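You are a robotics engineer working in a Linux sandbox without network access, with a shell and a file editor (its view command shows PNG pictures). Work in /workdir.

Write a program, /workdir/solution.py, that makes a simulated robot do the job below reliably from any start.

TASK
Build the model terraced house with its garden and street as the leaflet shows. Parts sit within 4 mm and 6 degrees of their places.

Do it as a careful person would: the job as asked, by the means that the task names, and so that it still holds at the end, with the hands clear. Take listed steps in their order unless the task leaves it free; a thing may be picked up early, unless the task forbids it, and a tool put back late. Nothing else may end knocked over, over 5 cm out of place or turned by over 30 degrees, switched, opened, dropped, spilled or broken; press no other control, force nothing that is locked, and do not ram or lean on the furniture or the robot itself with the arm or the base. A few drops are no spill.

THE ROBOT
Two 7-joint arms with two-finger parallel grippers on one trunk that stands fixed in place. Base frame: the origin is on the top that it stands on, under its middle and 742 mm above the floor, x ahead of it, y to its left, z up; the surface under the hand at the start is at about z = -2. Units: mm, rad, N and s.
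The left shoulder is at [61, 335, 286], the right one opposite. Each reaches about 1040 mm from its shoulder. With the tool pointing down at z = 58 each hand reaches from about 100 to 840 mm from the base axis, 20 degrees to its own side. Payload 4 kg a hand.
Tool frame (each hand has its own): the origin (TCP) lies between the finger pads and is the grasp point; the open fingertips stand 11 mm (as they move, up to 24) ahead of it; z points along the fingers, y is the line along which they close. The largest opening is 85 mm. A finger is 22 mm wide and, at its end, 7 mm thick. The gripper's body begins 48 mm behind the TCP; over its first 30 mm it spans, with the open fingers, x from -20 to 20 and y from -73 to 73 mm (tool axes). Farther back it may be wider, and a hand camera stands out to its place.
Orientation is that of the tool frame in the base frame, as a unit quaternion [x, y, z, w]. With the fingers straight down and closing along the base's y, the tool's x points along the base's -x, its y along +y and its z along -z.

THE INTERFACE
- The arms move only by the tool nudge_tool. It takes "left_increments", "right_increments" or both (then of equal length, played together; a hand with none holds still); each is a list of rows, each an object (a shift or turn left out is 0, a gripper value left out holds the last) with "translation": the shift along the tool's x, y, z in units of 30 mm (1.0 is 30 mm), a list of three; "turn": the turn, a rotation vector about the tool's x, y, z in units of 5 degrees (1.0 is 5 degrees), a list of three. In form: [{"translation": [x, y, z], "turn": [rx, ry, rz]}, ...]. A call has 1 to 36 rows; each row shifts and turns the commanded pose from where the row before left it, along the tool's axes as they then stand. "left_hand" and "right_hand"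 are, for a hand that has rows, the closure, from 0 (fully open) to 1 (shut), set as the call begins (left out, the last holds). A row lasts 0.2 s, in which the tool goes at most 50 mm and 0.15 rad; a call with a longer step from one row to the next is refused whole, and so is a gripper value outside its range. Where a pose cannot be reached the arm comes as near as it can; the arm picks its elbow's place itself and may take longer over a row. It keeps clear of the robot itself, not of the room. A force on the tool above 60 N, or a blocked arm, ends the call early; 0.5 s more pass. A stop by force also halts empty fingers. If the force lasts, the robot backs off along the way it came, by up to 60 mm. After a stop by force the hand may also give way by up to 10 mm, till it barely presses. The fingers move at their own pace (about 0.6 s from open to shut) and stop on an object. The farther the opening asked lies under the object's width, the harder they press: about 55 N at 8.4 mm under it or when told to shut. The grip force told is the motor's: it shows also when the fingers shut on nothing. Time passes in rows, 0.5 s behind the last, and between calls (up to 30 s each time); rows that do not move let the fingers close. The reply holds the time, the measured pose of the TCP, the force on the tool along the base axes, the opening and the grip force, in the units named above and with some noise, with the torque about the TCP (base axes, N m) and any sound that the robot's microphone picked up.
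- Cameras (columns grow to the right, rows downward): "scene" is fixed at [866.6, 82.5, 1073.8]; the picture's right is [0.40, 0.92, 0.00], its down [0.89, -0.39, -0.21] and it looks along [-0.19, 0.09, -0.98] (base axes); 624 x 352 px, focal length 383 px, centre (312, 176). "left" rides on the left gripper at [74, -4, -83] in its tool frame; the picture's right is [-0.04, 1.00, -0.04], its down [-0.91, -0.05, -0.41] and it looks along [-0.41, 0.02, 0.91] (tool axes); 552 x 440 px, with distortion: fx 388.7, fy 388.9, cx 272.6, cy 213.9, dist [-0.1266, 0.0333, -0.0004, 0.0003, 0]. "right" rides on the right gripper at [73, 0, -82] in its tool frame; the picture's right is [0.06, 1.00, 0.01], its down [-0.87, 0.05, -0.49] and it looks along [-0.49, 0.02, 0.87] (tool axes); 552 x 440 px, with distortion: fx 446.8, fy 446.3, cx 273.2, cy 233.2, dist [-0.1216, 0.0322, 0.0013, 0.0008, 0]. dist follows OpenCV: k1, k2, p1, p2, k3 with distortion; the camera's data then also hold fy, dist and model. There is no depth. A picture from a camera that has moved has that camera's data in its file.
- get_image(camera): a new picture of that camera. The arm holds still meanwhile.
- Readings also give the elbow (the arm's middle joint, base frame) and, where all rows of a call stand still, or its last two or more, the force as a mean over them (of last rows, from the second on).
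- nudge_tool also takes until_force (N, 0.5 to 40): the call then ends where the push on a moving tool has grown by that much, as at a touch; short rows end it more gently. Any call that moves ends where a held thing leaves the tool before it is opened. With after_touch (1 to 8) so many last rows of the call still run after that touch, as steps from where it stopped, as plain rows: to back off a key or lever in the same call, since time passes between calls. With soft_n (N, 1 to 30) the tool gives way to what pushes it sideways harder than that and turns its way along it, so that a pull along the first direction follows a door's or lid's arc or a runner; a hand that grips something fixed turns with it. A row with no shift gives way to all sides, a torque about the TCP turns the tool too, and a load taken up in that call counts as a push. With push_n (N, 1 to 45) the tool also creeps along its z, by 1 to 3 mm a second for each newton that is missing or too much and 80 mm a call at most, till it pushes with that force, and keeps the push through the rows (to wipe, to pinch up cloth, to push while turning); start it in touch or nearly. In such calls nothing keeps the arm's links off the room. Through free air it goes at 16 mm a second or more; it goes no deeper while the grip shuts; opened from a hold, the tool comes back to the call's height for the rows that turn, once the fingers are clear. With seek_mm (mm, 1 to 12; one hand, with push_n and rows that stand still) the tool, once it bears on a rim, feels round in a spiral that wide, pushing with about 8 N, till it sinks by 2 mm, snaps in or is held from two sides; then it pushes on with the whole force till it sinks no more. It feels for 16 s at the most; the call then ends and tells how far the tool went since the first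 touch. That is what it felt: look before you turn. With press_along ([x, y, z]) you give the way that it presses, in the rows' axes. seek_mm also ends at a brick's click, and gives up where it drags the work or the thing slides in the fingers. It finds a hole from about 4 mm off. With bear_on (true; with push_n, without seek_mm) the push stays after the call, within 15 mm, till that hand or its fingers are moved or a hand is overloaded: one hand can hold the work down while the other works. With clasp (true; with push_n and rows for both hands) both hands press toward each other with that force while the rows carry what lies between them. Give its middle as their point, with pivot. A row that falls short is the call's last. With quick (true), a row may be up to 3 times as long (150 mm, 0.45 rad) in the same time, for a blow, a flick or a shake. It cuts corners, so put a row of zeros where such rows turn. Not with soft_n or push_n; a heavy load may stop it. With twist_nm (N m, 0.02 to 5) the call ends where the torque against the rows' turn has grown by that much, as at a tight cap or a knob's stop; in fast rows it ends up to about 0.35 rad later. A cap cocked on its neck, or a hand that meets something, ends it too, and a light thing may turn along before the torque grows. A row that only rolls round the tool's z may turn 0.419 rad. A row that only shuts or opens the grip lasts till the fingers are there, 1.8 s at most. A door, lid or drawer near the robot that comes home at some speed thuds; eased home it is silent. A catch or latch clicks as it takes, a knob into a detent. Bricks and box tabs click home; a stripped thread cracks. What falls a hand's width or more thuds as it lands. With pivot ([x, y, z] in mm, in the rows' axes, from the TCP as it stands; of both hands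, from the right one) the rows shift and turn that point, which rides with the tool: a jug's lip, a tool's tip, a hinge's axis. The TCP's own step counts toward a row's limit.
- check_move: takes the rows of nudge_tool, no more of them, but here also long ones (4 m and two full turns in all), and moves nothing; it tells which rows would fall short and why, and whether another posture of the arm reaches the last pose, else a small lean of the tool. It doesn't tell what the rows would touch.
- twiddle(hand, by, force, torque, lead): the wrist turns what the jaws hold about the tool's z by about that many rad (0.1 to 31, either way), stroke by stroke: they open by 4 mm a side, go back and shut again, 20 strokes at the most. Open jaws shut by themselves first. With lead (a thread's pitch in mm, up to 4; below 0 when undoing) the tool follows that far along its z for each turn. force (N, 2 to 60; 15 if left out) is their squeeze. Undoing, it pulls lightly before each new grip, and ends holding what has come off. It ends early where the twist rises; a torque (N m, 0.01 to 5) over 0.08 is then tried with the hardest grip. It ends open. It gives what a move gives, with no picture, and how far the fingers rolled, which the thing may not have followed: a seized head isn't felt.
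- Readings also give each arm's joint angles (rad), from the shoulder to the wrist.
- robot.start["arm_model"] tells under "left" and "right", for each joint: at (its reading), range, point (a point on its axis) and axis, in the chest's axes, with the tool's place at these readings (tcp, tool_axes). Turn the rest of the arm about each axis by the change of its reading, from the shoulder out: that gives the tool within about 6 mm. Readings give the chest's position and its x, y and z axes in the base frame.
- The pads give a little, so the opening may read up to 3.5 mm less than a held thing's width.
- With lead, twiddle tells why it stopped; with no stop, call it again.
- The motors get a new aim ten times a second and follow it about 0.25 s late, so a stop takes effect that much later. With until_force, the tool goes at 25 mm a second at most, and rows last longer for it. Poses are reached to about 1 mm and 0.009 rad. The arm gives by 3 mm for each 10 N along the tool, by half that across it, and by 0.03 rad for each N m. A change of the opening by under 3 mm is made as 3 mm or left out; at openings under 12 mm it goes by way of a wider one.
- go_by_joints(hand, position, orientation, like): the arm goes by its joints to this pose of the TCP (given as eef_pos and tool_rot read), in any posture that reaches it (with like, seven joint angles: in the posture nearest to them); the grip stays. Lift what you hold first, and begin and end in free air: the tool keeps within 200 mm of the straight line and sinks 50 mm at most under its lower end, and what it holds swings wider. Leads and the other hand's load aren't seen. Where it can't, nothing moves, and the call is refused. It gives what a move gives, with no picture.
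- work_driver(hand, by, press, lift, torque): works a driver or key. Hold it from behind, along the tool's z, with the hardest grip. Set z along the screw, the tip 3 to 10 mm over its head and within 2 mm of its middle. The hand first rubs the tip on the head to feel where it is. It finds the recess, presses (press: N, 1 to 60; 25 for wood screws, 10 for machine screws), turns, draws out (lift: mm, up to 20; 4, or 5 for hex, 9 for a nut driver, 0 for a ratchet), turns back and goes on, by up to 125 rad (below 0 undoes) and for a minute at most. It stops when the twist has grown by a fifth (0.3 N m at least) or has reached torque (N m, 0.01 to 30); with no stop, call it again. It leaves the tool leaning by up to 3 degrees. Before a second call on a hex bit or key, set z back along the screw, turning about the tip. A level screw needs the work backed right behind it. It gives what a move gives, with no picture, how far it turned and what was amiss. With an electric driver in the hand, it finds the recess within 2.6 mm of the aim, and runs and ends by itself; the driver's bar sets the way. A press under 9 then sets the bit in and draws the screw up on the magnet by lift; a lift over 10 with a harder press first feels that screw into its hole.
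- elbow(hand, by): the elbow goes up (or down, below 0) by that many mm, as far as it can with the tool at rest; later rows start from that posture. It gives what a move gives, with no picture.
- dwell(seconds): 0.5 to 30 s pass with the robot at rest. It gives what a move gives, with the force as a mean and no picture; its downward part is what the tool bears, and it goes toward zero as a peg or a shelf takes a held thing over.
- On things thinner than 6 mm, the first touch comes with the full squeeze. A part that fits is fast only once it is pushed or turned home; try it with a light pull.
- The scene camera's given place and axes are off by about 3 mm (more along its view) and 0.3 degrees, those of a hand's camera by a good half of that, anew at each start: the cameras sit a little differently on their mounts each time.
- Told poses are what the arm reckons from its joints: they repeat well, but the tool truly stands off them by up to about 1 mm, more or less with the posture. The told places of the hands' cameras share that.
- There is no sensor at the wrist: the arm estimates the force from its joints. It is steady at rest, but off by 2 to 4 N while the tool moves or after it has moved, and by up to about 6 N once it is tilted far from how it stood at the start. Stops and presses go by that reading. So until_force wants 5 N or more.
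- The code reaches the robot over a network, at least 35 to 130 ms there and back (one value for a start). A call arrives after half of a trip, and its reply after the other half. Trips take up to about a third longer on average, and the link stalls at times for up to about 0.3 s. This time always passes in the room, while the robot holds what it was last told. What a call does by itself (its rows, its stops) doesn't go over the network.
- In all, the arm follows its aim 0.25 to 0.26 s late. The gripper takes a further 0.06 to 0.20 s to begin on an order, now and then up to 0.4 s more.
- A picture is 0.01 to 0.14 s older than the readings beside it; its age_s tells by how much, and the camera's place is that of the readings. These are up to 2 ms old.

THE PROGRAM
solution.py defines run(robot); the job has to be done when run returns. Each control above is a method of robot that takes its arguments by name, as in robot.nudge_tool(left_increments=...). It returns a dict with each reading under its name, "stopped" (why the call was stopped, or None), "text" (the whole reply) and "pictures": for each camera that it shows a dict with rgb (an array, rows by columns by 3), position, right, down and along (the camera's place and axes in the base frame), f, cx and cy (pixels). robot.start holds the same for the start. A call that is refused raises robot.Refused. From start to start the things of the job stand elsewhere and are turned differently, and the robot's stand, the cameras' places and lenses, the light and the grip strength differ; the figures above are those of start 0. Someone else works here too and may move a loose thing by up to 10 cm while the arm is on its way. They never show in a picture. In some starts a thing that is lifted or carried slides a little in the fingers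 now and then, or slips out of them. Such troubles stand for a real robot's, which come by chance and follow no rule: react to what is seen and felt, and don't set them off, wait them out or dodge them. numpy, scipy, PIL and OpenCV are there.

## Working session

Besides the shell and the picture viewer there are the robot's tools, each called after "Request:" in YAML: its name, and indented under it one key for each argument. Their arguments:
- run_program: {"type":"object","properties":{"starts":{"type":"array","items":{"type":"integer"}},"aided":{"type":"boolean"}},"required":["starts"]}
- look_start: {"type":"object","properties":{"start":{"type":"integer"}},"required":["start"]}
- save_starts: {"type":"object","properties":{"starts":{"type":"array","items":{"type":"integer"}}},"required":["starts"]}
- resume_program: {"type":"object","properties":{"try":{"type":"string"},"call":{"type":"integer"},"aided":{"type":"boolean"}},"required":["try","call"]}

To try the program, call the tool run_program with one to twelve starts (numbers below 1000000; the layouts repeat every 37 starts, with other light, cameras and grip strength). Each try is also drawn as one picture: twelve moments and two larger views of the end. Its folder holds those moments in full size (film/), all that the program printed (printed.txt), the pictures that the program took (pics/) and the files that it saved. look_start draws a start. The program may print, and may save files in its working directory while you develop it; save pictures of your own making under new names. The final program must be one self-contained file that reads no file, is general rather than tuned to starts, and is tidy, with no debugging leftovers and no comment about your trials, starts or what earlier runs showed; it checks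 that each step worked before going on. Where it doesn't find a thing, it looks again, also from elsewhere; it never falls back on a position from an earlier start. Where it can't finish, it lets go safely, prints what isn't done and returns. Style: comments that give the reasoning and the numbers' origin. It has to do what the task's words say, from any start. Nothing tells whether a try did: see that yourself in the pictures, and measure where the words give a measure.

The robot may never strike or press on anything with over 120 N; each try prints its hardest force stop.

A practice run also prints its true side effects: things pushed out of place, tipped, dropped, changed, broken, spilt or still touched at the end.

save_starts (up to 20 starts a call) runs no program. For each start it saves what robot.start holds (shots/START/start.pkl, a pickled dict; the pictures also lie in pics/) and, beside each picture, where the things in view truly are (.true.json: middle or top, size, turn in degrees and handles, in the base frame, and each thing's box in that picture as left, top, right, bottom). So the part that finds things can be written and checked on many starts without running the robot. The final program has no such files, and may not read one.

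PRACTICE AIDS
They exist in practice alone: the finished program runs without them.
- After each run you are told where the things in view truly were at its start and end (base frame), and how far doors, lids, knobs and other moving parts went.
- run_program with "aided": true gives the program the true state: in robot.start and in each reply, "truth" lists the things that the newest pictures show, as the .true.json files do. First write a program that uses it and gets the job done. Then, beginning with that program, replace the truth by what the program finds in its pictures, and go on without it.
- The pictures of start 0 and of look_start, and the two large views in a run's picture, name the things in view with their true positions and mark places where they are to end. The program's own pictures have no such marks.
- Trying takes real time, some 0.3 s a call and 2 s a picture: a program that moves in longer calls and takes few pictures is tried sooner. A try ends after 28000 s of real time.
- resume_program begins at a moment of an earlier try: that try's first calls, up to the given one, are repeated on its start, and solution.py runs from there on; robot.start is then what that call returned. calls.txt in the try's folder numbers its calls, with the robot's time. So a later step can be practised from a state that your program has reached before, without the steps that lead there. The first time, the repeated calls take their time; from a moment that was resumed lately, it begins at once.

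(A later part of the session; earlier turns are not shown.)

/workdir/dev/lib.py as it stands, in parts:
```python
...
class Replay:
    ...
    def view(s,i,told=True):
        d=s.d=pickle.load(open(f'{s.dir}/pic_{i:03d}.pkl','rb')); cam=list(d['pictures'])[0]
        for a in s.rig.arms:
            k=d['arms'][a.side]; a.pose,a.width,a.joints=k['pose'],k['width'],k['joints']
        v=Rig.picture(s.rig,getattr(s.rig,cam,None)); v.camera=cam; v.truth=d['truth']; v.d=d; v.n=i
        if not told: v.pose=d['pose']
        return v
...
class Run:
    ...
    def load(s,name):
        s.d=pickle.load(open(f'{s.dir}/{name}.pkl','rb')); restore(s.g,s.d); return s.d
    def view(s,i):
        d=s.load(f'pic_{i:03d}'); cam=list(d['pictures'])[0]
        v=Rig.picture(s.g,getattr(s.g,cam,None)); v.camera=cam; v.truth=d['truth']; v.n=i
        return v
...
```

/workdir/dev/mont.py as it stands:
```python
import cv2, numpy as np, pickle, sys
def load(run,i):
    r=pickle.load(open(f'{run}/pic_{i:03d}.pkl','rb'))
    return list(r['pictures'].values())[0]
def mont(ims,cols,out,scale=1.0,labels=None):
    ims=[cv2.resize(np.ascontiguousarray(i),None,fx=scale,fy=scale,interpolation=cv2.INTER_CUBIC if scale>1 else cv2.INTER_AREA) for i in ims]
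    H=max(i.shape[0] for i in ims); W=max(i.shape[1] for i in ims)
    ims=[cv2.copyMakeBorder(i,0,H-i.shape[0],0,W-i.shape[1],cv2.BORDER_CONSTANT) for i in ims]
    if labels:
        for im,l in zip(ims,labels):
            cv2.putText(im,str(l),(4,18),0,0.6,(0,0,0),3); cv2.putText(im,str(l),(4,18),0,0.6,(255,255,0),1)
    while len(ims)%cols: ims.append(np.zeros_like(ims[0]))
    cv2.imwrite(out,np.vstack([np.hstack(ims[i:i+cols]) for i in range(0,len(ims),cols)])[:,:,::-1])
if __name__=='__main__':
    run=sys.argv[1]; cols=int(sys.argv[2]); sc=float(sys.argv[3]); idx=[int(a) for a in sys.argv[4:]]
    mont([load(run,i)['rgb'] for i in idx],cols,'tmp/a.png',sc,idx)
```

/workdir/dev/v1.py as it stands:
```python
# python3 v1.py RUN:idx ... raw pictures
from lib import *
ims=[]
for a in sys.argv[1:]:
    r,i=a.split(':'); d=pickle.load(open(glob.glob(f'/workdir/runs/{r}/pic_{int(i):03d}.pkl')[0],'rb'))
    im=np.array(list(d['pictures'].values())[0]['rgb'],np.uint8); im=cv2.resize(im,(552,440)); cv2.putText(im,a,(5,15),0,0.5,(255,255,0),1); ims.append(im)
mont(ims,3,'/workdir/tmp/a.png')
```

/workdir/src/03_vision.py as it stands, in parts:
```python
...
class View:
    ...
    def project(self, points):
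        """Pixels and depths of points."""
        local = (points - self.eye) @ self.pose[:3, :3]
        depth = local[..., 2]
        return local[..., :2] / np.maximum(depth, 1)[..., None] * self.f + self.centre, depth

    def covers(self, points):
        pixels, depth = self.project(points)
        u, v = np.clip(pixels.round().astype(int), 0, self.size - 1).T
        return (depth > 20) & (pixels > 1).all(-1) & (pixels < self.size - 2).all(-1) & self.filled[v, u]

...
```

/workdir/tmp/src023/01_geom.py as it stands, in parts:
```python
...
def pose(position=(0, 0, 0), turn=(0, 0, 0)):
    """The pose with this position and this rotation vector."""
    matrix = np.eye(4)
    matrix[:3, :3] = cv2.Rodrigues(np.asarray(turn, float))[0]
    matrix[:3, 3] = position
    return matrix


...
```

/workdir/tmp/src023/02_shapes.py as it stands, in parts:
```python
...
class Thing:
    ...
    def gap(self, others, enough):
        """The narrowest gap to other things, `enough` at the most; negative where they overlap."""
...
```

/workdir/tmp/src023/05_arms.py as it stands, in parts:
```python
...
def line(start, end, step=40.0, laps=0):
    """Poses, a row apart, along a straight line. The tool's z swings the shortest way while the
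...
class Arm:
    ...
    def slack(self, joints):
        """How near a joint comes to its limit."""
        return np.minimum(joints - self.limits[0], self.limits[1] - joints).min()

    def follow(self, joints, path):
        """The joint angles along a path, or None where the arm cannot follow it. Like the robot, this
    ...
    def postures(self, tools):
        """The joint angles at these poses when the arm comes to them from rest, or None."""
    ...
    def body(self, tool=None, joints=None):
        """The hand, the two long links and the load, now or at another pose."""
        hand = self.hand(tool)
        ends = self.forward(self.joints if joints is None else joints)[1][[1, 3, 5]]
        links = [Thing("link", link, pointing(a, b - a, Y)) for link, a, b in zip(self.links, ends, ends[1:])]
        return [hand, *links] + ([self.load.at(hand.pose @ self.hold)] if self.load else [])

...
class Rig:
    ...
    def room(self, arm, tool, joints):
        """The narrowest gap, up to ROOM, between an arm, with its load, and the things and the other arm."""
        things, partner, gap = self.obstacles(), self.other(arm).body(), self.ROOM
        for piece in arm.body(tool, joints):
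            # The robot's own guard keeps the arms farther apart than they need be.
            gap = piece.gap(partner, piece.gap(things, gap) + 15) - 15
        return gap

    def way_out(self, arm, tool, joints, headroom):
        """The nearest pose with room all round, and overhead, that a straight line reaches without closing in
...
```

Request:
run_program:
  starts: [80,112,114,118,121,122]
  aided: true

```text
start 80: the program ran to its end; ended at 2290 s after 1374 calls; force stops 0; side effects: none; picture: runs/024_start80/film.png
truly, at the start (base frame, mm): model house plot middle [516.0, 40.0, 73.0], turned 82.0 degrees; yard wall middle [493.0, -193.0, 34.0], turned 88.0 degrees; front door wall middle [539.0, -183.0, 34.0], turned -91.0 degrees; two window wall middle [422.0, -190.0, 34.0], turned 88.0 degrees; two window wall middle [612.0, -192.0, 34.0], turned -86.0 degrees; plain brick wall middle [536.0, -349.0, 34.0], turned -99.0 degrees; plain brick wall middle [603.0, -357.0, 34.0], turned -75.0 degrees; plain brick wall middle [404.0, -343.0, 34.0], turned -94.0 degrees; plain brick wall middle [506.0, -332.0, 34.0], turned -103.0 degrees; bay window middle [553.0, 191.0, 25.0], turned -5.0 degrees; bay roof middle [665.0, 14.0, 7.0], turned -13.0 degrees; slate roof middle [404.0, 273.0, 45.0], turned 177.0 degrees; chimney stack middle [587.0, 345.0, 14.0], turned -107.0 degrees; chimney pot middle [677.0, -254.0, 11.0], turned -119.0 degrees; chimney pot middle [621.0, 207.0, 11.0], turned -161.0 degrees; tiled path middle [631.0, 450.0, 7.0], turned 176.0 degrees
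truly, at the end (base frame, mm): model house plot middle [515.0, 40.0, 73.0], turned 82.0 degrees; front door wall middle [525.0, 39.0, 46.0], turned 82.0 degrees; two window wall middle [525.0, 39.0, 110.0], turned -98.0 degrees; bay window middle [544.0, 64.0, 37.0], turned 82.0 degrees; bay roof middle [545.0, 63.0, 65.0], turned 82.0 degrees; slate roof middle [477.0, 46.0, 180.0], turned 83.0 degrees; chimney stack middle [469.0, -19.0, 201.0], turned -97.0 degrees; chimney pot middle [457.0, -18.0, 222.0], turned 123.0 degrees; chimney pot middle [478.0, -20.0, 222.0], turned 158.0 degrees; tiled path middle [545.0, 2.0, 19.0], turned 82.0 degrees; garden railing middle [580.0, 52.0, 29.0], turned -98.0 degrees; garden railing middle [567.0, -51.0, 29.0], turned 83.0 degrees; street lamp middle [616.0, 88.0, 54.0], turned 89.0 degrees; pillar box middle [597.0, -56.0, 33.0], turned -142.0 degrees; garden tree middle [573.0, 134.0, 48.0], turned 110.0 degrees; small blue t-shirt middle [186.0, 486.0, 26.0], its own corners (two of the hem, then the upper outer ends) [[184.0, 565.0, -5.0], [190.0, 492.0, -5.0], [85.0, 440.0, -5.0], [265.0, 537.0, -5.0]], the middle of its top edge [160.0, 403.0, -1.0], 21% lying open
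The house is built.
real 4596 cpu 502 sim 2290 pics 277

start 112: the program ran to its end; ended at 1502 s after 897 calls; force stops 0; side effects: none; picture: runs/024_start112/film.png
truly, at the start (base frame, mm): model house plot middle [507.0, 91.0, 66.0], turned 99.0 degrees; yard wall middle [521.0, -133.0, 30.0], turned -104.0 degrees; front door wall middle [471.0, -132.0, 30.0], turned 85.0 degrees; two window wall middle [385.0, -143.0, 30.0], turned -92.0 degrees; two window wall middle [592.0, -130.0, 30.0], turned 73.0 degrees; plain brick wall middle [507.0, -277.0, 30.0], turned -110.0 degrees; plain brick wall middle [578.0, -284.0, 30.0], turned 90.0 degrees; plain brick wall middle [404.0, -274.0, 30.0], turned -97.0 degrees; plain brick wall middle [485.0, -256.0, 30.0], turned -106.0 degrees; bay window middle [632.0, 256.0, 21.0], turned -75.0 degrees; bay roof middle [582.0, 316.0, 4.0], turned 75.0 degrees; slate roof middle [393.0, 324.0, 39.0], turned -148.0 degrees; chimney stack middle [516.0, 361.0, 11.0], turned -59.0 degrees; chimney pot middle [507.0, -54.0, 8.0], turned 32.0 degrees; chimney pot middle [662.0, 33.0, 8.0], turned -74.0 degrees; tiled path middle [649.0, 525.0, -3.0], turned -179.0 degrees
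truly, at the end (base frame, mm): model house plot middle [506.0, 92.0, 66.0], turned 99.0 degrees; yard wall middle [521.0, -133.0, 30.0], turned -104.0 degrees; front door wall middle [471.0, -132.0, 30.0], turned 85.0 degrees; two window wall middle [385.0, -143.0, 30.0], turned -92.0 degrees; two window wall middle [592.0, -130.0, 30.0], turned 73.0 degrees; plain brick wall middle [507.0, -277.0, 30.0], turned -110.0 degrees; plain brick wall middle [459.0, 151.0, 41.0], turned -171.0 degrees; plain brick wall middle [479.0, 21.0, 41.0], turned -171.0 degrees; plain brick wall middle [485.0, -256.0, 30.0], turned -106.0 degrees; bay window middle [632.0, 256.0, 21.0], turned -75.0 degrees; bay roof middle [582.0, 316.0, 4.0], turned 75.0 degrees; slate roof middle [393.0, 324.0, 39.0], turned -148.0 degrees; chimney stack middle [516.0, 361.0, 11.0], turned -59.0 degrees; tiled path middle [649.0, 525.0, -3.0], turned -179.0 degrees; garden railing middle [679.0, 241.0, 14.0], turned -70.0 degrees; garden railing middle [639.0, 339.0, 14.0], turned 69.0 degrees
^^^^^^
IndexError: too many indices for array: array is 1-dimensional, but 2 were indexed

real 3665 cpu 1361 sim 1502 pics 206

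start 114: the program ran to its end; ended at 2056 s after 1232 calls; force stops 0; side effects: none; picture: runs/024_start114/film.png
truly, at the start (base frame, mm): model house plot middle [565.0, 85.0, 71.0], turned 89.0 degrees; yard wall middle [451.0, -131.0, 34.0], turned -87.0 degrees; front door wall middle [589.0, -126.0, 34.0], turned 92.0 degrees; two window wall middle [671.0, -132.0, 34.0], turned -90.0 degrees; two window wall middle [532.0, -133.0, 34.0], turned -90.0 degrees; plain brick wall middle [586.0, -263.0, 34.0], turned -104.0 degrees; plain brick wall middle [672.0, -274.0, 34.0], turned -90.0 degrees; plain brick wall middle [437.0, -268.0, 34.0], turned -82.0 degrees; plain brick wall middle [520.0, -287.0, 34.0], turned -78.0 degrees; bay window middle [711.0, 147.0, 24.0], turned -68.0 degrees; bay roof middle [696.0, 309.0, 8.0], turned -119.0 degrees; slate roof middle [499.0, 316.0, 44.0], turned 132.0 degrees; chimney stack middle [607.0, 400.0, 14.0], turned -121.0 degrees; chimney pot middle [561.0, -78.0, 11.0], turned 70.0 degrees; chimney pot middle [617.0, 247.0, 11.0], turned -109.0 degrees; tiled path middle [609.0, 480.0, 7.0], turned -15.0 degrees
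truly, at the end (base frame, mm): model house plot middle [565.0, 87.0, 71.0], turned 90.0 degrees; front door wall middle [575.0, 86.0, 45.0], turned 90.0 degrees; two window wall middle [575.0, 87.0, 108.0], turned 90.0 degrees; bay window middle [589.0, 113.0, 36.0], turned 91.0 degrees; bay roof middle [590.0, 112.0, 63.0], turned 90.0 degrees; slate roof middle [527.0, 86.0, 175.0], turned 90.0 degrees; chimney stack middle [528.0, 22.0, 196.0], turned -90.0 degrees; chimney pot middle [516.0, 21.0, 216.0], turned 78.0 degrees; chimney pot middle [537.0, 21.0, 216.0], turned -101.0 degrees; tiled path middle [599.0, 54.0, 19.0], turned 90.0 degrees; garden railing middle [626.0, 106.0, 29.0], turned -90.0 degrees; garden railing middle [626.0, 6.0, 29.0], turned 90.0 degrees; street lamp middle [655.0, 147.0, 53.0], turned 64.0 degrees; pillar box middle [657.0, 5.0, 32.0], turned 71.0 degrees; garden tree middle [608.0, 185.0, 48.0], turned 63.0 degrees; small blue t-shirt middle [193.0, 525.0, 26.0], its own corners (two of the hem, then the upper outer ends) [[188.0, 604.0, -4.0], [197.0, 532.0, -4.0], [95.0, 475.0, -4.0], [270.0, 580.0, -4.0]], the middle of its top edge [171.0, 441.0, 0.0], 21% lying open
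The house is built.
real 4118 cpu 407 sim 2056 pics 255

start 118: the program ran to its end; ended at 3061 s after 1881 calls; force stops 0; side effects: none; picture: runs/024_start118/film.png
truly, at the start (base frame, mm): model house plot middle [486.0, 68.0, 65.0], turned 82.0 degrees; yard wall middle [366.0, -154.0, 28.0], turned 91.0 degrees; front door wall middle [541.0, -166.0, 28.0], turned 95.0 degrees; two window wall middle [578.0, -176.0, 28.0], turned -76.0 degrees; two window wall middle [446.0, -160.0, 28.0], turned -83.0 degrees; plain brick wall middle [513.0, -297.0, 28.0], turned -89.0 degrees; plain brick wall middle [573.0, -308.0, 28.0], turned -93.0 degrees; plain brick wall middle [393.0, -299.0, 28.0], turned 89.0 degrees; plain brick wall middle [460.0, -300.0, 28.0], turned 89.0 degrees; bay window middle [497.0, 216.0, 20.0], turned 53.0 degrees; bay roof middle [569.0, 245.0, 3.0], turned -28.0 degrees; slate roof middle [388.0, 293.0, 39.0], turned -97.0 degrees; chimney stack middle [567.0, 414.0, 9.0], turned -20.0 degrees; chimney pot middle [656.0, -45.0, 7.0], turned 72.0 degrees; chimney pot middle [624.0, -215.0, 7.0], turned 134.0 degrees; tiled path middle [491.0, 536.0, -5.0], turned -8.0 degrees
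truly, at the end (base frame, mm): model house plot middle [486.0, 69.0, 65.0], turned 82.0 degrees; front door wall middle [495.0, 68.0, 39.0], turned 82.0 degrees; two window wall middle [495.0, 68.0, 100.0], turned -98.0 degrees; bay window middle [513.0, 91.0, 31.0], turned 82.0 degrees; bay roof middle [514.0, 90.0, 57.0], turned 82.0 degrees; slate roof middle [450.0, 73.0, 165.0], turned 83.0 degrees; chimney stack middle [442.0, 12.0, 185.0], turned -98.0 degrees; chimney pot middle [432.0, 12.0, 204.0], turned 160.0 degrees; chimney pot middle [452.0, 10.0, 204.0], turned -42.0 degrees; tiled path middle [515.0, 33.0, 14.0], turned 82.0 degrees; garden railing middle [534.0, -16.0, 24.0], turned -98.0 degrees; garden railing middle [548.0, 79.0, 24.0], turned 82.0 degrees; street lamp middle [581.0, 114.0, 47.0], turned 128.0 degrees; pillar box middle [563.0, -21.0, 27.0], turned 137.0 degrees; garden tree middle [541.0, 156.0, 42.0], turned -106.0 degrees
The house is built.
real 5715 cpu 962 sim 3061 pics 391

start 121: the program ran to its end; ended at 1535 s after 922 calls; force stops 0; side effects: none; picture: runs/024_start121/film.png
truly, at the start (base frame, mm): model house plot middle [541.0, 67.0, 76.0], turned 92.0 degrees; yard wall middle [600.0, -125.0, 39.0], turned 92.0 degrees; front door wall middle [669.0, -123.0, 39.0], turned 92.0 degrees; two window wall middle [461.0, -139.0, 39.0], turned -88.0 degrees; two window wall middle [530.0, -127.0, 39.0], turned -88.0 degrees; plain brick wall middle [576.0, -270.0, 39.0], turned -71.0 degrees; plain brick wall middle [657.0, -252.0, 39.0], turned -93.0 degrees; plain brick wall middle [479.0, -268.0, 39.0], turned -94.0 degrees; plain brick wall middle [534.0, -269.0, 39.0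], turned -88.0 degrees; bay window middle [608.0, 281.0, 29.0], turned 172.0 degrees; bay roof middle [624.0, 340.0, 13.0], turned -54.0 degrees; slate roof middle [419.0, 292.0, 49.0], turned -178.0 degrees; chimney stack middle [421.0, 409.0, 19.0], turned -1.0 degrees; chimney pot middle [702.0, 139.0, 16.0], turned 4.0 degrees; chimney pot middle [680.0, 306.0, 16.0], turned -141.0 degrees; tiled path middle [560.0, 523.0, 10.0], turned 153.0 degrees
truly, at the end (base frame, mm): model house plot middle [541.0, 68.0, 76.0], turned 93.0 degrees; front door wall middle [550.0, 69.0, 50.0], turned 93.0 degrees; two window wall middle [454.0, 64.0, 113.0], turned -87.0 degrees; two window wall middle [551.0, 69.0, 113.0], turned 93.0 degrees; plain brick wall middle [506.0, -1.0, 50.0], turned -177.0 degrees; plain brick wall middle [506.0, -1.0, 113.0], turned -177.0 degrees; plain brick wall middle [499.0, 134.0, 50.0], turned 2.0 degrees; plain brick wall middle [500.0, 134.0, 113.0], turned -177.0 degrees; bay window middle [564.0, 95.0, 41.0], turned 93.0 degrees; bay roof middle [566.0, 95.0, 68.0], turned 93.0 degrees; slate roof middle [503.0, 65.0, 180.0], turned 93.0 degrees; chimney stack middle [507.0, 1.0, 201.0], turned 93.0 degrees; chimney pot middle [517.0, 1.0, 222.0], turned -46.0 degrees; chimney pot middle [496.0, 0.0, 222.0], turned 169.0 degrees; tiled path middle [577.0, 36.0, 24.0], turned -87.0 degrees; garden railing middle [607.0, -10.0, 34.0], turned 93.0 degrees
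ot.pose - before)[:3, 3])
                   ~~~~~^^^
IndexError: list index out of range

real 3321 cpu 327 sim 1534 pics 197

start 122: the program ran to its end; ended at 1574 s after 977 calls; force stops 0; side effects: none; picture: runs/024_start122/film.png
truly, at the start (base frame, mm): model house plot middle [540.0, 93.0, 70.0], turned -172.0 degrees; yard wall middle [655.0, -161.0, 32.0], turned -88.0 degrees; front door wall middle [434.0, -127.0, 32.0], turned -84.0 degrees; two window wall middle [528.0, -131.0, 32.0], turned 85.0 degrees; two window wall middle [571.0, -130.0, 32.0], turned 65.0 degrees; plain brick wall middle [601.0, -276.0, 32.0], turned -91.0 degrees; plain brick wall middle [655.0, -288.0, 32.0], turned -95.0 degrees; plain brick wall middle [463.0, -265.0, 32.0], turned -93.0 degrees; plain brick wall middle [495.0, -266.0, 32.0], turned -82.0 degrees; bay window middle [776.0, 285.0, 23.0], turned 122.0 degrees; bay roof middle [785.0, 353.0, 6.0], turned 1.0 degrees; slate roof middle [491.0, 334.0, 43.0], turned 130.0 degrees; chimney stack middle [651.0, 470.0, 12.0], turned -22.0 degrees; chimney pot middle [706.0, -132.0, 10.0], turned -64.0 degrees; chimney pot middle [753.0, 207.0, 10.0], turned 173.0 degrees; tiled path middle [752.0, 442.0, 5.0], turned -7.0 degrees
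truly, at the end (base frame, mm): model house plot middle [558.0, 41.0, 70.0], turned -179.0 degrees; yard wall middle [561.0, -48.0, 44.0], turned 1.0 degrees; front door wall middle [559.0, 50.0, 44.0], turned -179.0 degrees; two window wall middle [543.0, -132.0, 32.0], turned 86.0 degrees; two window wall middle [577.0, -132.0, 12.0], turned 86.0 degrees; plain brick wall middle [628.0, 4.0, 44.0], turned 91.0 degrees; plain brick wall middle [490.0, 1.0, 44.0], turned -89.0 degrees; plain brick wall middle [456.0, -263.0, 14.0], turned -91.0 degrees; plain brick wall middle [497.0, -266.0, 14.0], turned -92.0 degrees; bay window middle [531.0, 65.0, 35.0], turned -178.0 degrees; bay roof middle [532.0, 66.0, 62.0], turned -179.0 degrees; slate roof middle [497.0, 333.0, 43.0], turned 132.0 degrees; chimney stack middle [653.0, 473.0, 12.0], turned -21.0 degrees; chimney pot middle [723.0, -127.0, 10.0], turned -63.0 degrees; chimney pot middle [762.0, 213.0, 10.0], turned 174.0 degrees; tiled path middle [591.0, 74.0, 26.0], turned -179.0 degrees
gave up plain wall
Not finished: dev limit. Not in place: plain wall, plain wall, window wall, window wall, roof, stack, pot, pot, railing, railing, tree, pillar box, lamp.
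real 3690 cpu 478 sim 1574 pics 225
```

```bash
cd /workdir; for r in 112 122; do echo "#### $r"; grep -E "MISHAP|==|TOPP|shift|handover|find|house|Error|File|GAVE" runs/024_start$r/log.txt | awk -F'[][ ]' '$2>95 || $2==""' | sed -E 's/ [0-9]+s\]/]/g; s/the //g; s/array//g' | tr -s ' ' | cut -c1-130 | head -48; done
```

```text
#### 112
[132] find roof (([393.33, 323.92, 38.18]), ([-0.09, 0.06, 0.99]), 1.29)
[132] find long wall (([ 593.9 , -127.46, 29.86]), ([0., 0., 1.]), 0.65)
[132] find long wall (([372.21, 634.78, -7.17]), ([0.02, 1. , 0. ]), 0.63)
[132] find long wall (([666.68, 605.99, -9.26]), ([0.04, 1. , 0.02]), 0.54)
[132] find long wall (([666.68, 605.99, -9.26]), ([0.04, 1. , 0.02]), 0.54)
[132] find plain wall (([280.63, -30.94, 25.22]), ([-0. , 0.27, 0.96]), 0.57)
[132] find plain wall (([280.63, -30.94, 25.22]), ([-0. , 0.27, 0.96]), 0.57)
[132] find plain wall (([280.63, -30.94, 25.22]), ([-0. , 0.27, 0.96]), 0.57)
[132] find plain wall (([280.63, -30.94, 25.22]), ([-0. , 0.27, 0.96]), 0.57)
[132] find bay window (([633.58, 255.42, 20.21]), ([0., 0., 1.]), 0.97)
[132] find bay roof (([583.28, 315.41, 3.89]), ([0., 0., 1.]), 1.02)
[132] find railing (([640.05, 338.55, 13.55]), ([0., 0., 1.]), 0.96)
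[132] find railing (([680.41, 240.19, 13.91]), ([0., 0., 1.]), 0.93)
[132] find pillar box (([622.28, 453.56, 16.85]), ([0., 0., 1.]), 1.14)
[132] find stack (([517.89, 360.61, 9.43]), ([0., 0., 1.]), 1.04)
[132] find path (([650.81, 524.57, -3.98]), ([0., 0., 1.]), 0.85)
[132] find tree (([441.09, 446.69, 31.29]), ([0., 0., 1.]), 1.12)
[132] find lamp (([508.97, 464.24, 36.49]), ([0., 0., 1.]), 1.14)
[132] find pot (([662.64, 31.75, 8.13]), ([0., 0., 1.]), 1.16)
[132] find pot (([508.02, -55.18, 7.49]), ([0., 0., 1.]), 1.07)
[132] == plain wall
[171] find long wall (([267.95, -54.25, 24.67]), ([0.01, 0.61, 0.79]), 0.66)
[171] find long wall (([724.92, -49.43, 22.83]), ([-0.02, 0.29, 0.96]), 0.56)
[171] find plain wall (([292.26, -42.42, 23.19]), ([0., 0., 1.]), 0.55)
[171] find plain wall (([292.26, -42.42, 23.19]), ([0., 0., 1.]), 0.55)
[171] find plain wall (([292.26, -42.42, 23.19]), ([0., 0., 1.]), 0.55)
[171] find plain wall (([292.26, -42.42, 23.19]), ([0., 0., 1.]), 0.55)
[171] MISHAP no plain wall is to be found
[196] house 42 0.57 [ 0.2 -0.41 0.15]
[196] == plain wall
[274] find long wall (([ 471.46, -131.85, 28.69]), ([0., 0., 1.]), 1.12)
[274] find plain wall (([ 485.19, -256.36, 28.69]), ([0., 0., 1.]), 1.13)
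[274] find plain wall (([ 507.77, -277.8 , 28.91]), ([0., 0., 1.]), 1.13)
[274] find plain wall (([ 404.53, -274.2 , 28.68]), ([0., 0., 1.]), 1.1)
[274] find plain wall (([ 579.1 , -284.32, 28.79]), ([0., 0., 1.]), 1.09)
[274] MISHAP no plain wall is to be found
[296] house 65 0.59 [-0.16 0.2 -0.48]
[296] == plain wall
[363] == plain wall
[405] == door wall
[409] handover left 3.36 1.21 [36.38 15.95 30.5 ] [-7.74 0. 66.25] [-0.09 0.7 -0.71]
[414] MISHAP door wall is not where it was
[438] house 98 0.57 [ 0.85 -0.81 0.45]
[465] find long wall (([371.28, 637.01, -10.47]), ([-0. , 1. , 0.03]), 0.63)
[465] == door wall
[469] handover left 4.29 1.21 [36.65 18.99 30.5 ] [-7.74 0. 66.25] [-0.09 0.7 -0.7 ]
[474] MISHAP door wall is not where it was
[498] house 111 0.58 [-0.05 0.38 0.32]
#### 122
[132] == plain wall
[168] == door wall
[209] == yard wall
[223] MISHAP yard wall has slipped out
[248] house 51 0.55 [0.91 0.69 0.29]
[274] find long wall (([ 625.71, -167.94, 8.28]), ([0. , 0.98, 0.21]), 1.01)
[274] == yard wall
[278] handover right 4.21 1.48 [36.24 14.55 33.08] [ 1.77 0. 70.65] [-0.26 -0.68 -0.68]
[290] MISHAP fingers did not get a proper hold of yard wall
[315] house 64 0.21 [ 5.95 0.77 -0.01]
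[341] find long wall (([ 539.73, -130. , 30.21]), ([0., 0., 1.]), 0.87)
[341] find long wall (([ 642.38, -162.97, 9.26]), ([-0.05, 0.99, 0.15]), 0.99)
[341] find pot (([ 722.6 , -127.19, 8.56]), ([0., 0., 1.]), 1.06)
[341] == yard wall
[345] handover right 4.22 1.46 [36.24 13.44 32.98] [ 1.77 0. 70.65] [-0.26 -0.67 -0.69]
[400] == path
[426] find bay roof (([789.88, 359.26, 4.95]), ([-0., 0., 1.]), 1.08)
[557] == bay window
[583] find bay window (([782.46, 291.37, 22.85]), ([0., 0., 1.]), 1.04)
[583] find railing (([748.59, 133.86, 15.19]), ([0., 0., 1.]), 0.93)
[583] find pot (([761.5 , 213.01, 9.97]), ([0., 0., 1.]), 1.17)
[587] shift bay window [589.22 218.17 -0.56] [0. 0. 1.] left
[631] find railing (([678.73, 231.06, 15.42]), ([0., 0., 1.]), 1.08)
[666] == bay roof
[670] shift bay roof [589.24 217.2 -0.56] [0. 0. 1.] left
[725] == plain wall
[752] find plain wall (([ 497.65, -265.61, 13.3 ]), ([0.01, 0.93, 0.38]), 1.21)
[752] find plain wall (([ 456.23, -263.03, 12.87]), ([0., 1., 0.]), 1.08)
[756] MISHAP no hand can bring plain wall to its place
[780] house 177 0.55 [ 0.34 1. -0.07]
[806] find plain wall (([ 497.67, -265.66, 13.11]), ([0. , 0.92, 0.38]), 1.19)
[806] == plain wall
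[810] MISHAP no hand can bring plain wall to its place
[834] house 189 0.55 [ 0.1 -0.3 0.13]
[861] find plain wall (([ 456.12, -262.95, 13.61]), ([-0.01, 1. , 0.06]), 0.99)
[861] == plain wall
[865] MISHAP no hand can bring plain wall to its place
[889] house 201 0.53 [0.14 0.2 0.42]
[915] find plain wall (([ 495.67, -265.44, 14.75]), ([-0.01, 0.88, 0.48]), 1.0)
[915] == plain wall
[919] MISHAP no hand can bring plain wall to its place
[944] house 213 0.52 [ 0.04 0.11 -0.25]
[971] find plain wall (([ 456.04, -263.1 , 13.27]), ([ 0.01, 1. , -0.03]), 1.07)
[971] == plain wall
[975] MISHAP no hand can bring plain wall to its place
[975] GAVE UP plain wall dev limit
```

```bash
cd /workdir; grep -E "survey" runs/024_start112/log.txt | sed 's/array//g' | tr -s ' '; grep survey runs/024_start{80,114,118,121,122}/log.txt runs/023*/log.txt | sed 's/array//g; s/runs.//; s/.log.txt//' | tr -s ' ' | cut -c1-200; tail -22 runs/024_start112/log.txt | grep -E "File|Error" | tail -4;  cd dev; python3 v1.py 024_start112:2
```

```text
[52 93s] survey 0.9377 [('plot', ([507.75, 90.89, 10.43]), 0.72), ('mat', ([539.64, 69.21, -0.35]), 0.52), ('leaflet', ([273.07, -51.74, -7.39]), 0.55)]
[92 190s] survey 0.937 [('plot', ([434.24, 79.12, 10.02]), 0.42), ('mat', ([573.23, 66.62, -0.75]), 0.29), ('leaflet', ([267.47, -50.82, -7.78]), 0.21)]
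[132 259s] survey 0.9385 [('plot', ([507.6 , 90.74, 9.39]), 0.7), ('mat', ([539.34, 68.85, -1.4 ]), 0.61), ('leaflet', ([272.5 , -62.75, -8.44]), 0.57)]
024_start80:[87 110s] survey 0.9895 [('plot', ([516.36, 39.61, 12.21]), 0.63), ('mat', ([555.31, 25.76, 0.83]), 0.51), ('leaflet', ([343.22, -46.34, -6.59]), 0.75)]
024_start114:[87 107s] survey 0.9628 [('plot', ([566.17, 84.23, 13.01]), 0.59), ('mat', ([583.71, 81.45, 1.93]), 0.55), ('leaflet', ([370.63, 49.41, -5.29]), 0.72)]
024_start118:[87 109s] survey 0.9262 [('plot', ([486.26, 67.97, 8.27]), 0.68), ('mat', ([514.4 , 43.54, -2.39]), 0.51), ('leaflet', ([316.52, -77.57, -9.33]), 0.71)]
024_start118:[166 236s] survey 0.9261 [('plot', ([486.28, 67.83, 8.6 ]), 0.65), ('mat', ([514.92, 43.91, -2.05]), 0.54), ('leaflet', ([316.88, -77.26, -9. ]), 0.71)]
024_start118:[232 348s] survey 0.9268 [('plot', ([486.39, 67.99, 8.14]), 0.64), ('mat', ([514.69, 44.09, -2.52]), 0.56), ('leaflet', ([316.96, -77.38, -9.47]), 0.71)]
024_start121:[87 114s] survey 0.9611 [('plot', ([541.53, 67.54, 18.39]), 0.67), ('mat', ([576.75, 89.47, 7.33]), 0.49), ('leaflet', ([349.84, -67.34, 0.12]), 0.66)]
024_start122:[87 102s] survey 0.9787 [('plot', ([539.88, 92.56, 10.7 ]), 0.68), ('mat', ([601.78, 82.47, -0.56]), 0.49), ('leaflet', ([347.14, -26.28, -7.9 ]), 0.69)]
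023_start74:[87 106s] survey 0.9897 [('plot', ([549.83, 170.04, 18.1 ]), 0.69), ('mat', ([574.99, 171.36, 6.72]), 0.48), ('leaflet', ([325.79, -15.8 , -0.7 ]), 0.68)]
023_start76:[87 115s] survey 0.9462 [('plot', ([524.05, 168.56, 16.76]), 0.69), ('mat', ([568.65, 178.51, 5.88]), 0.5), ('leaflet', ([332.48, -48.14, -1.22]), 0.71)]
023_start78:[87 109s] survey 0.9414 [('plot', ([520.19, 175.55, 10.63]), 0.68), ('mat', ([557.33, 158.39, -0.19]), 0.46), ('leaflet', ([308.36, -32.26, -7.26]), 0.65)]
023_start79:[87 107s] survey 0.9967 [('plot', ([537.72, 51.57, 16.34]), 0.64), ('mat', ([574.04, 68.87, 4.88]), 0.5), ('leaflet', ([331.09, -20.19, -2.6 ]), 0.71)]
023_start80:[87 110s] survey 0.99 [('plot', ([516.39, 39.73, 12.09]), 0.62), ('mat', ([555.21, 25.89, 0.71]), 0.51), ('leaflet', ([343.04, -46.93, -6.72]), 0.71)]
023_start81:[87 108s] survey 0.928 [('plot', ([486.54, 68.12, 8.33]), 0.66), ('mat', ([515.07, 43.56, -2.34]), 0.54), ('leaflet', ([316.61, -78.22, -9.3 ]), 0.64)]
023_start82:[87 97s] survey 0.9421 [('plot', ([547.37, 88.06, 15.58]), 0.67), ('mat', ([583.07, 94.11, 4.75]), 0.49), ('leaflet', ([367.44, -90.5 , -2.32]), 0.6)]
023_start83:[87 116s] survey 0.9755 [('plot', ([539.95, 149.02, 16.63]), 0.72), ('mat', ([581.13, 139.02, 5.41]), 0.52), ('leaflet', ([327.85, -42.43, -1.91]), 0.63)]
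023_start84:[87 99s] survey 0.963 [('plot', ([541.68, 66.63, 17.18]), 0.66), ('mat', ([577.21, 89.04, 6.1 ]), 0.51), ('leaflet', ([349.7 , -67.96, -1.12]), 0.73)]
023_start85:[87 103s] survey 0.9785 [('plot', ([540.49, 93.02, 11.59]), 0.59), ('mat', ([602.21, 82.79, 0.34]), 0.48), ('leaflet', ([351.29, -25.44, -7. ]), 0.71)]
  File "solution.py", line 1313, in candidates
  File "solution.py", line 813, in sweep
  File "solution.py", line 798, in merits
IndexError: too many indices for array: array is 1-dimensional, but 2 were indexed
```

View /workdir/tmp/a.png

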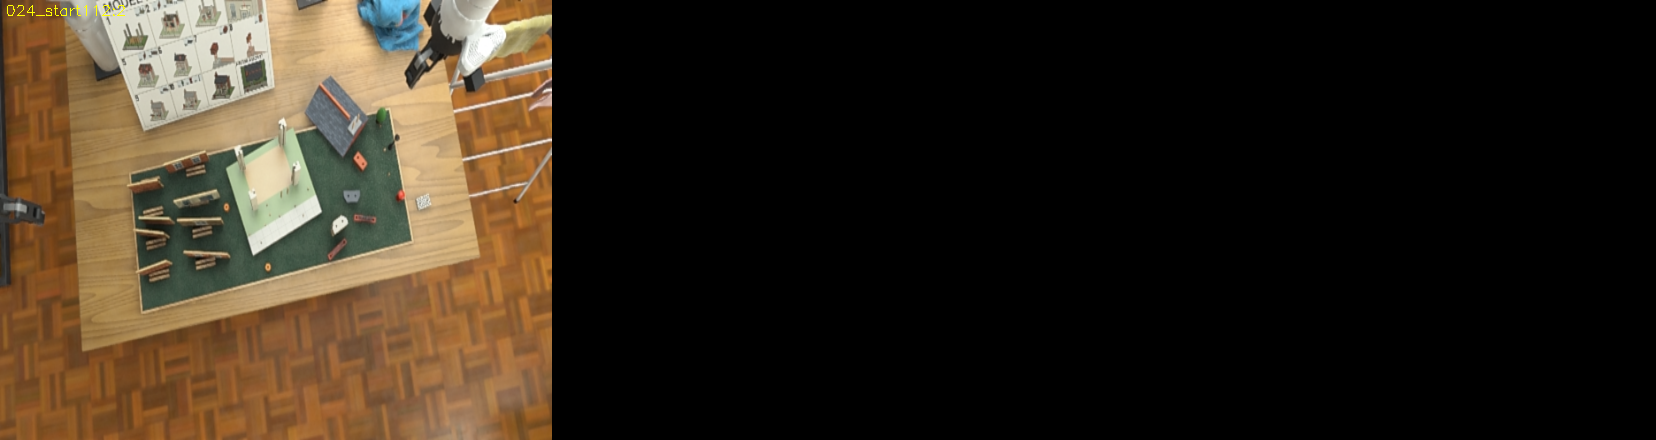

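```bash
cd /workdir; head -8 runs/024_start112/moves.txt | cut -c1-200; sed -n 60,110p dev/lib.py; grep -E "find" runs/024_start118/log.txt | head -62 | awk '{m=$NF; gsub(/\)/,"",m); if (m+0<0.8) print}' | sed 's/array//g' | tr -s ' '
```

```text
1 7.6 go_by r 0 {'hand': 'right'} [477.0, -458.0, 331.6] F [0.0, 0.3, -1.0] w 85.2 0.0 q [-0.28  0.3   0.04  1.42 -0.01  1.42  0.01]  
2 8.7 nudge r 1 {'right_hand': 0.41314553990610325} [477.0, -457.9, 331.6] F [0.1, 0.1, -1.0] w 50.0 0.1 q [-0.28  0.3   0.04  1.42 -0.01  1.42  0.01]  
4 10.2 nudge r 1 {'right_hand': 0.0} [477.0, -457.9, 331.6] F [0.0, 0.3, -0.9] w 85.2 0.1 q [-0.28  0.3   0.04  1.42 -0.01  1.42  0.01]  
5 18.5 go_by l 0 {'hand': 'left'} [476.6, 457.2, 331.2] F [-0.1, -0.4, -0.5] w 85.2 0.0 q [-0.27  0.3   0.04  1.42 -0.01  1.42  0.01]  
6 19.6 nudge l 1 {'left_hand': 0.41314553990610325} [476.6, 457.2, 331.1] F [0.0, -0.4, -0.5] w 50.5 0.1 q [-0.27  0.3   0.04  1.42 -0.01  1.42  0.01]  
8 21.1 nudge l 1 {'left_hand': 0.0} [476.6, 457.2, 331.1] F [-0.1, -0.3, -0.5] w 85.2 0.0 q [-0.27  0.3   0.04  1.42 -0.01  1.42  0.01]  
10 24.0 nudge r 1 {} [477.0, -457.9, 331.6] F [-0.1, 0.4, -1.0] w 85.2 0.0 q [-0.28  0.3   0.04  1.42 -0.01  1.42  0.01]  
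11 25.9 nudge r 7 {} [313.4, -332.2, 223.9] F [0.4, 1.3, 1.5] w 85.2 0.1 q [-0.21 -0.32 -0.22  2.48 -0.    0.55 -0.06]  
        v=Rig.picture(s.rig,getattr(s.rig,cam,None)); v.camera=cam; v.truth=d['truth']; v.d=d; v.n=i
        if not told: v.pose=d['pose']
        return v
def world(st,pre='w'):
    r=Replay(f'008_start{st}'); g=r.rig=TOP(r); g.dbg={}
    W,g.scale,trims=pickle.load(open(f'/workdir/tmp/{pre}{st}.pkl','rb'))
    for a,t in zip(g.arms,trims): a.trim=t
    g.things=[Thing(n,Shape([(box(900, 900, (-30, 0)), "wood")], pitch=100) if n=='table' else model(n,1.0 if n=='leaflet' else g.scale),p) for n,p in W]
    g.plot,g.mat,g.leaflet=g.things[:3]
    V=[r.view(i) for i in range(2,19) if i!=10]
    return r,g,V
TOP=Table

def restore(g,d):
    g.scale=d['scale']
    g.things=[Thing(n,Shape([(box(900, 900, (-30, 0)), "wood")], pitch=100) if n=='table' else model(n,1.0 if n=='leaflet' else g.scale),p) for n,p in d['things']]
    if len(g.things)>2: g.plot,g.mat,g.leaflet=g.things[:3]
    g.built={g.things[a]:LEAFLET[b] for a,b in d.get('built2') or [(a,k) for k,(a,b) in enumerate(d.get('built',[]))]}; g.left.aside=d.get('aside',680)
    for t,m in zip(g.things,d.get('merits',[1]*99)): t.merit=m
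    g.missing=list(d['missing'])
    for a in g.arms:
        k=d['arms'][a.side]; a.pose,a.width,a.joints,a.hold,a.mount=k['pose'],k['width'],k['joints'],k['hold'],k['mount']; a.grip=k.get('grip',a.hold); a.load=k['load'] and g.things[k['load']]
class Run:
    def __init__(s,run):
        s.dir=glob.glob(f'/workdir/runs/{run}')[0]; s.start=pickle.load(open(s.dir+'/start.pkl','rb')); s.g=Builder(s)
    def get_image(s,camera): return s.d
    def load(s,name):
        s.d=pickle.load(open(f'{s.dir}/{name}.pkl','rb')); restore(s.g,s.d); return s.d
    def view(s,i):
        d=s.load(f'pic_{i:03d}'); cam=list(d['pictures'])[0]
        v=Rig.picture(s.g,getattr(s.g,cam,None)); v.camera=cam; v.truth=d['truth']; v.n=i
        return v
def snap(*a,**k): pass
dump=snap
[87 109s] find pillar box (([346.96, 429.02, 8.78]), ([0., 0., 1.]), 0.57)
[166 236s] find pillar box (([347.15, 429.11, 8.43]), ([0., 0., 1.]), 0.53)
[232 348s] find railing (([639.52, 269.03, 13.16]), ([0., 0., 1.]), 0.77)
[232 348s] find pillar box (([346.79, 429.37, 7.74]), ([0., 0., 1.]), 0.63)
```

```bash
cd /workdir; sed -n 9,22p runs/024_start112/moves.txt | sed -E 's/F \[[^]]*\]//' | cut -c1-200; cd dev; python3 - <<'EOF'
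from lib import *
r=Run('024_start112'); r.load('pic_003')
for t in r.g.things: print(t.name,t.pose[:3,3],t.pose[:3,0])
for i in range(3,16):
    d=r.load('pic_%03d'%i); print(i,d['call'],list(d['pictures'])[0],d['pose'][:3,3].round())
r=Run('024_start118'); ims=[]
for i in range(3,60):
    v=r.view(i); p=np.array([[347,429,9.]])
    if v.covers(p)[0] and v.camera!='scene':
        u,w=v.project(p)[0][0].astype(int); im=cv2.copyMakeBorder(v.rgb,50,50,50,50,0)[w:w+100,u:u+100]; ims.append(cv2.resize(im,None,fx=2.5,fy=2.5,interpolation=cv2.INTER_CUBIC))
cv2.imwrite('../tmp/a.png',np.hstack(ims[:5])[...,::-1])
EOF
```

```text
12 26.7 nudge r 1 {} [313.9, -332.2, 224.1]  w 85.2 0.2 q [-0.21 -0.31 -0.21  2.48 -0.01  0.55 -0.06]  
14 51.0 nudge l 1 {} [476.6, 457.2, 331.1]  w 85.2 0.1 q [-0.27  0.3   0.04  1.42 -0.01  1.42  0.01]  
15 52.8 nudge l 5 {} [374.8, 494.0, 225.7]  w 85.2 0.1 q [-0.9   0.07 -0.22  2.14 -0.32  0.73  0.83]  
16 53.5 nudge l 1 {} [375.1, 493.8, 225.7]  w 85.2 0.0 q [-0.89  0.07 -0.22  2.14 -0.32  0.73  0.83]  
18 54.4 nudge l 1 {} [375.1, 493.8, 225.7]  w 85.2 0.0 q [-0.89  0.07 -0.22  2.14 -0.32  0.73  0.83]  
19 56.3 nudge l 6 {} [351.0, 330.3, 224.5]  w 85.2 0.0 q [-0.67 -0.15 -0.5   2.33 -0.27  0.65  0.28]  
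20 57.0 nudge l 1 {} [351.2, 330.6, 224.5]  w 85.2 0.0 q [-0.67 -0.15 -0.5   2.33 -0.27  0.65  0.29]  
22 57.9 nudge l 1 {} [351.2, 330.6, 224.5]  w 85.2 0.1 q [-0.67 -0.15 -0.5   2.33 -0.27  0.65  0.29]  
23 60.0 nudge l 6 {} [356.9, 165.0, 226.6]  w 85.2 0.0 q [-1.16 -0.13 -1.63  2.18 -0.02  0.65 -0.54]  
24 60.8 nudge l 1 {} [356.9, 165.1, 226.5]  w 85.2 0.0 q [-1.15 -0.13 -1.63  2.19 -0.02  0.65 -0.54]  
26 61.7 nudge l 1 {} [356.9, 165.1, 226.5]  w 85.2 0.1 q [-1.15 -0.13 -1.63  2.19 -0.02  0.65 -0.54]  
27 63.5 nudge l 5 {} [505.4, 191.8, 223.6]  w 85.2 0.0 q [-2.1  -0.42 -2.11  1.87 -0.52  0.78  0.15]  
28 64.2 nudge l 1 {} [504.9, 191.7, 223.8]  w 85.2 0.0 q [-2.09 -0.42 -2.11  1.87 -0.52  0.78  0.15]  
30 65.0 nudge l 1 {} [505.0, 191.7, 223.8]  w 85.2 0.0 q [-2.09 -0.42 -2.11  1.87 -0.52  0.78  0.15]  
plot [509.47  91.82  14.42] [-0.16  0.96  0.  ]
bare mat [538.52  71.62  -5.13] [0.08 0.96 0.  ]
leaflet [275.02 -52.27  -5.98] [0.02 1.   0.  ]
3 13 right [ 349. -330.  330.]
4 17 left [419. 499. 331.]
5 21 left [395. 336. 329.]
6 25 left [401. 171. 331.]
7 29 left [550. 197. 328.]
8 33 left [544. 361. 330.]
9 37 left [565. 506. 329.]
10 41 left [697. 455. 331.]
11 45 left [674. 293. 330.]
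12 49 left [674. 128. 329.]
13 53 scene [ 750.   34. 1097.]
14 57 left [468. 555. 363.]
15 61 left [438. 370. 364.]
```

View /workdir/tmp/a.png

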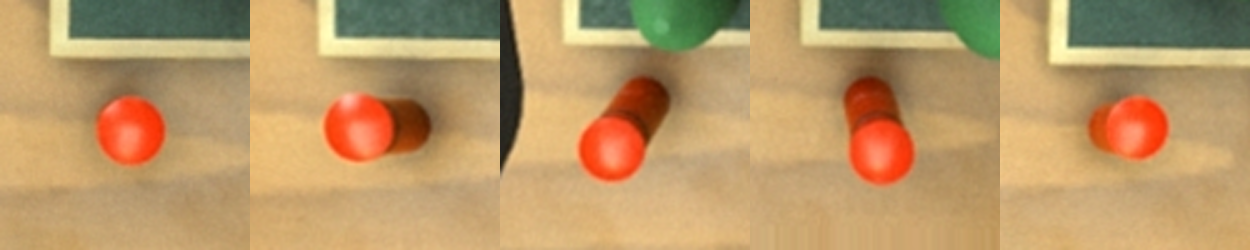

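```bash
cd /workdir/dev; python3 - <<'EOF'
from lib import *
r=Run('024_start112'); r.load('pic_003'); g=r.g; a=g.right
print(a.limits, a.joints, a.slack(a.joints), 'room',g.room(a,a.pose,a.joints), a.aside)
for p in a.body():
    print(p.name,[(t.name,round(p.gap([t],50),1)) for t in g.things])
print(g.way_out(a,a.pose,a.joints,0) is None, a.follow(a.joints,line(a.pose,a.home)) is None)
print(a.postures([a.pose]))
EOF
```

```text
[[-3.05 -2.2  -3.05  0.03 -3.05 -2.04 -3.05]
 [ 3.05  2.2   3.05  2.53  3.05  2.04  3.05]] [-0.21 -0.31 -0.21  2.48 -0.01  0.55 -0.06] 0.04872999999999994 room 14.0 560.0
hand [('plot', 50), ('bare mat', 50), ('leaflet', 50)]
link [('plot', 50), ('bare mat', 50), ('leaflet', np.float64(37.2))]
link [('plot', 50), ('bare mat', 50), ('leaflet', 50)]
False False
None
```

```bash
cd /workdir; for r in 80 114 118 121; do echo "#### $r"; grep -E "MISHAP|TOPP|shift|handover|find|Error|GAVE|== (pot|rail|tree|pil|lamp)|lower" runs/024_start$r/log.txt | awk '/TOPP/{f=1} f' | grep -v purpose| sed -E 's/ [0-9]+s\]/]/g; s/the //g; s/array//g; s/\.[0-9]+([],])/\1/g; s/[(),]//g; s/lower ([0-9.]+) left ([-0-9.]+).*/L\2/; s/^\[[0-9]+\] +(L|TOP|==|shift)/\1/; s/shift ([a-z ]+)\[[^]]*\]/shift/' | tr -s ' ' | cut -c1-130 | tr '\n' ';'; echo; done; tail -3 runs/024_start121/moves.txt | cut -c1-200
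```

```text
#### 80
TOPPLED;[717] find pot [ 653 -251 8] [-0 0 -0] 1.12;== pot;L0.6;== pot;L0.4;== railing;L0.5;== railing;TOPPLED;[900] find railing [665.3 110 8] [ 0 1. -0] 1.08;== railing;shift [-1. 0.07 -0] left;L0.2;[950] find railing [462 259 7] [-0. 1. -0] 0.91;shift [0. 0. 1.] right;L-1.0;L0.7;== tree;TOPPLED;[1081] find tree [535 370. 16] [-0 0 0] 1.29;== tree;shift [-0.97 -0.16 0] left;L-0.4;L-0.0;== pillar box;TOPPLED;[1209] find pillar box [474 338 21] [0. 0. 1.] 1.13;== pillar box;L0.9;== lamp;TOPPLED;[1314] find lamp [446 356 9] [-0 0 0] 1.26;== lamp;L-0.5;
#### 114
TOPPLED;[774] find railing [700.7 397 18] [0. 0. 1.] 1.1;== railing;L0.3;== railing;L0.5;== tree;TOPPLED;[920] find tree [377 363 7] [-0 0 0] 1.34;== tree;shift [-0.98 -0.15 0] left;L0.6;L0.4;== pillar box;TOPPLED;[1048] find pillar box [410 448 11] [0. 0. 1.] 0.98;== pillar box;L1.0;== lamp;TOPPLED;[1151] find lamp [448 420 7] [-0 0 0] 1.02;== lamp;shift [-0.99 -0.12 0] left;L0.4;L0.6;
#### 118
TOPPLED;[964] find pot [648 -59 4] [-0 0 0] 1.03;== pot;L0.7;== pot;L0.4;== railing;TOPPLED;[1110] find railing [640 271 12] [0. 0. 1.] 1.03;== railing;L0.9;== railing;L-0.2;== tree;TOPPLED;[1253] find tree [334 388 3] [-0 0 0] 1.26;== tree;shift [-0.96 0.2 0] left;L0.3;[1283] MISHAP there is no clear way for left arm;[1332] find tree [424 282 10] [-0 0 0] 1.2;== tree;[1340] MISHAP there is no clear way for left arm;[1389] find tree [424 282 11] [-0 0 0] 1.23;== tree;[1397] MISHAP there is no clear way for left arm;[1446] find tree [424 282 11] [-0 0 0] 1.23;== tree;shift [-0.42 0.89 0] left;L-0.8;L0.8;== pillar box;TOPPLED;[1573] find pillar box [346.7 407 7] [0. 0. 1.] 0.72;== pillar box;L0.8;== lamp;TOPPLED;[1680] find lamp [424 450 1] [-0 0 -0] 0.88;== lamp;shift [-0.99 0.06 -0] left;L1.0;[1713] MISHAP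 there is no clear way for right arm;[1762] find lamp [424 281.8 3.9 ] [-0 0 0] 0.97;== lamp;[1770] MISHAP there is no clear way for right arm;[1819] find lamp [424.8 281 3] [-0 0 0] 0.98;== lamp;L0.1;
#### 121
TOPPLED;[807] find railing [707 366 15] [0 0 0] 0.99;== railing;shift [-0.59 0.79 0] left;L-1.5;[838] MISHAP there is no clear way for left arm;[887] find railing [465 265 12] [ 0. -1. 0] 1.04;== railing;shift [0. 0. 1.] left;L-0.0;[916] MISHAP there is no clear way for left arm;IndexError: list index out of range;
920 1532.0 nudge l 14 {'until_force': 8} [523.7, 273.0, 174.1] F [-0.7, 1.9, -1.8] w 85.2 0.1 q [-0.03  1.1  -0.26  0.74  0.04  2.05  2.9 ]  
921 1533.3 nudge l 14 {'until_force': 8} [524.2, 273.6, 180.0] F [-0.6, 2.0, -1.6] w 85.2 0.2 q [-0.03  1.09 -0.26  0.74  0.04  2.05  2.9 ]  
922 1534.5 nudge l 14 {'until_force': 8} [525.3, 273.6, 186.4] F [-0.1, 2.2, -2.9] w 85.2 0.2 q [-0.04  1.08 -0.3   0.74  0.07  2.05  2.89]  
```

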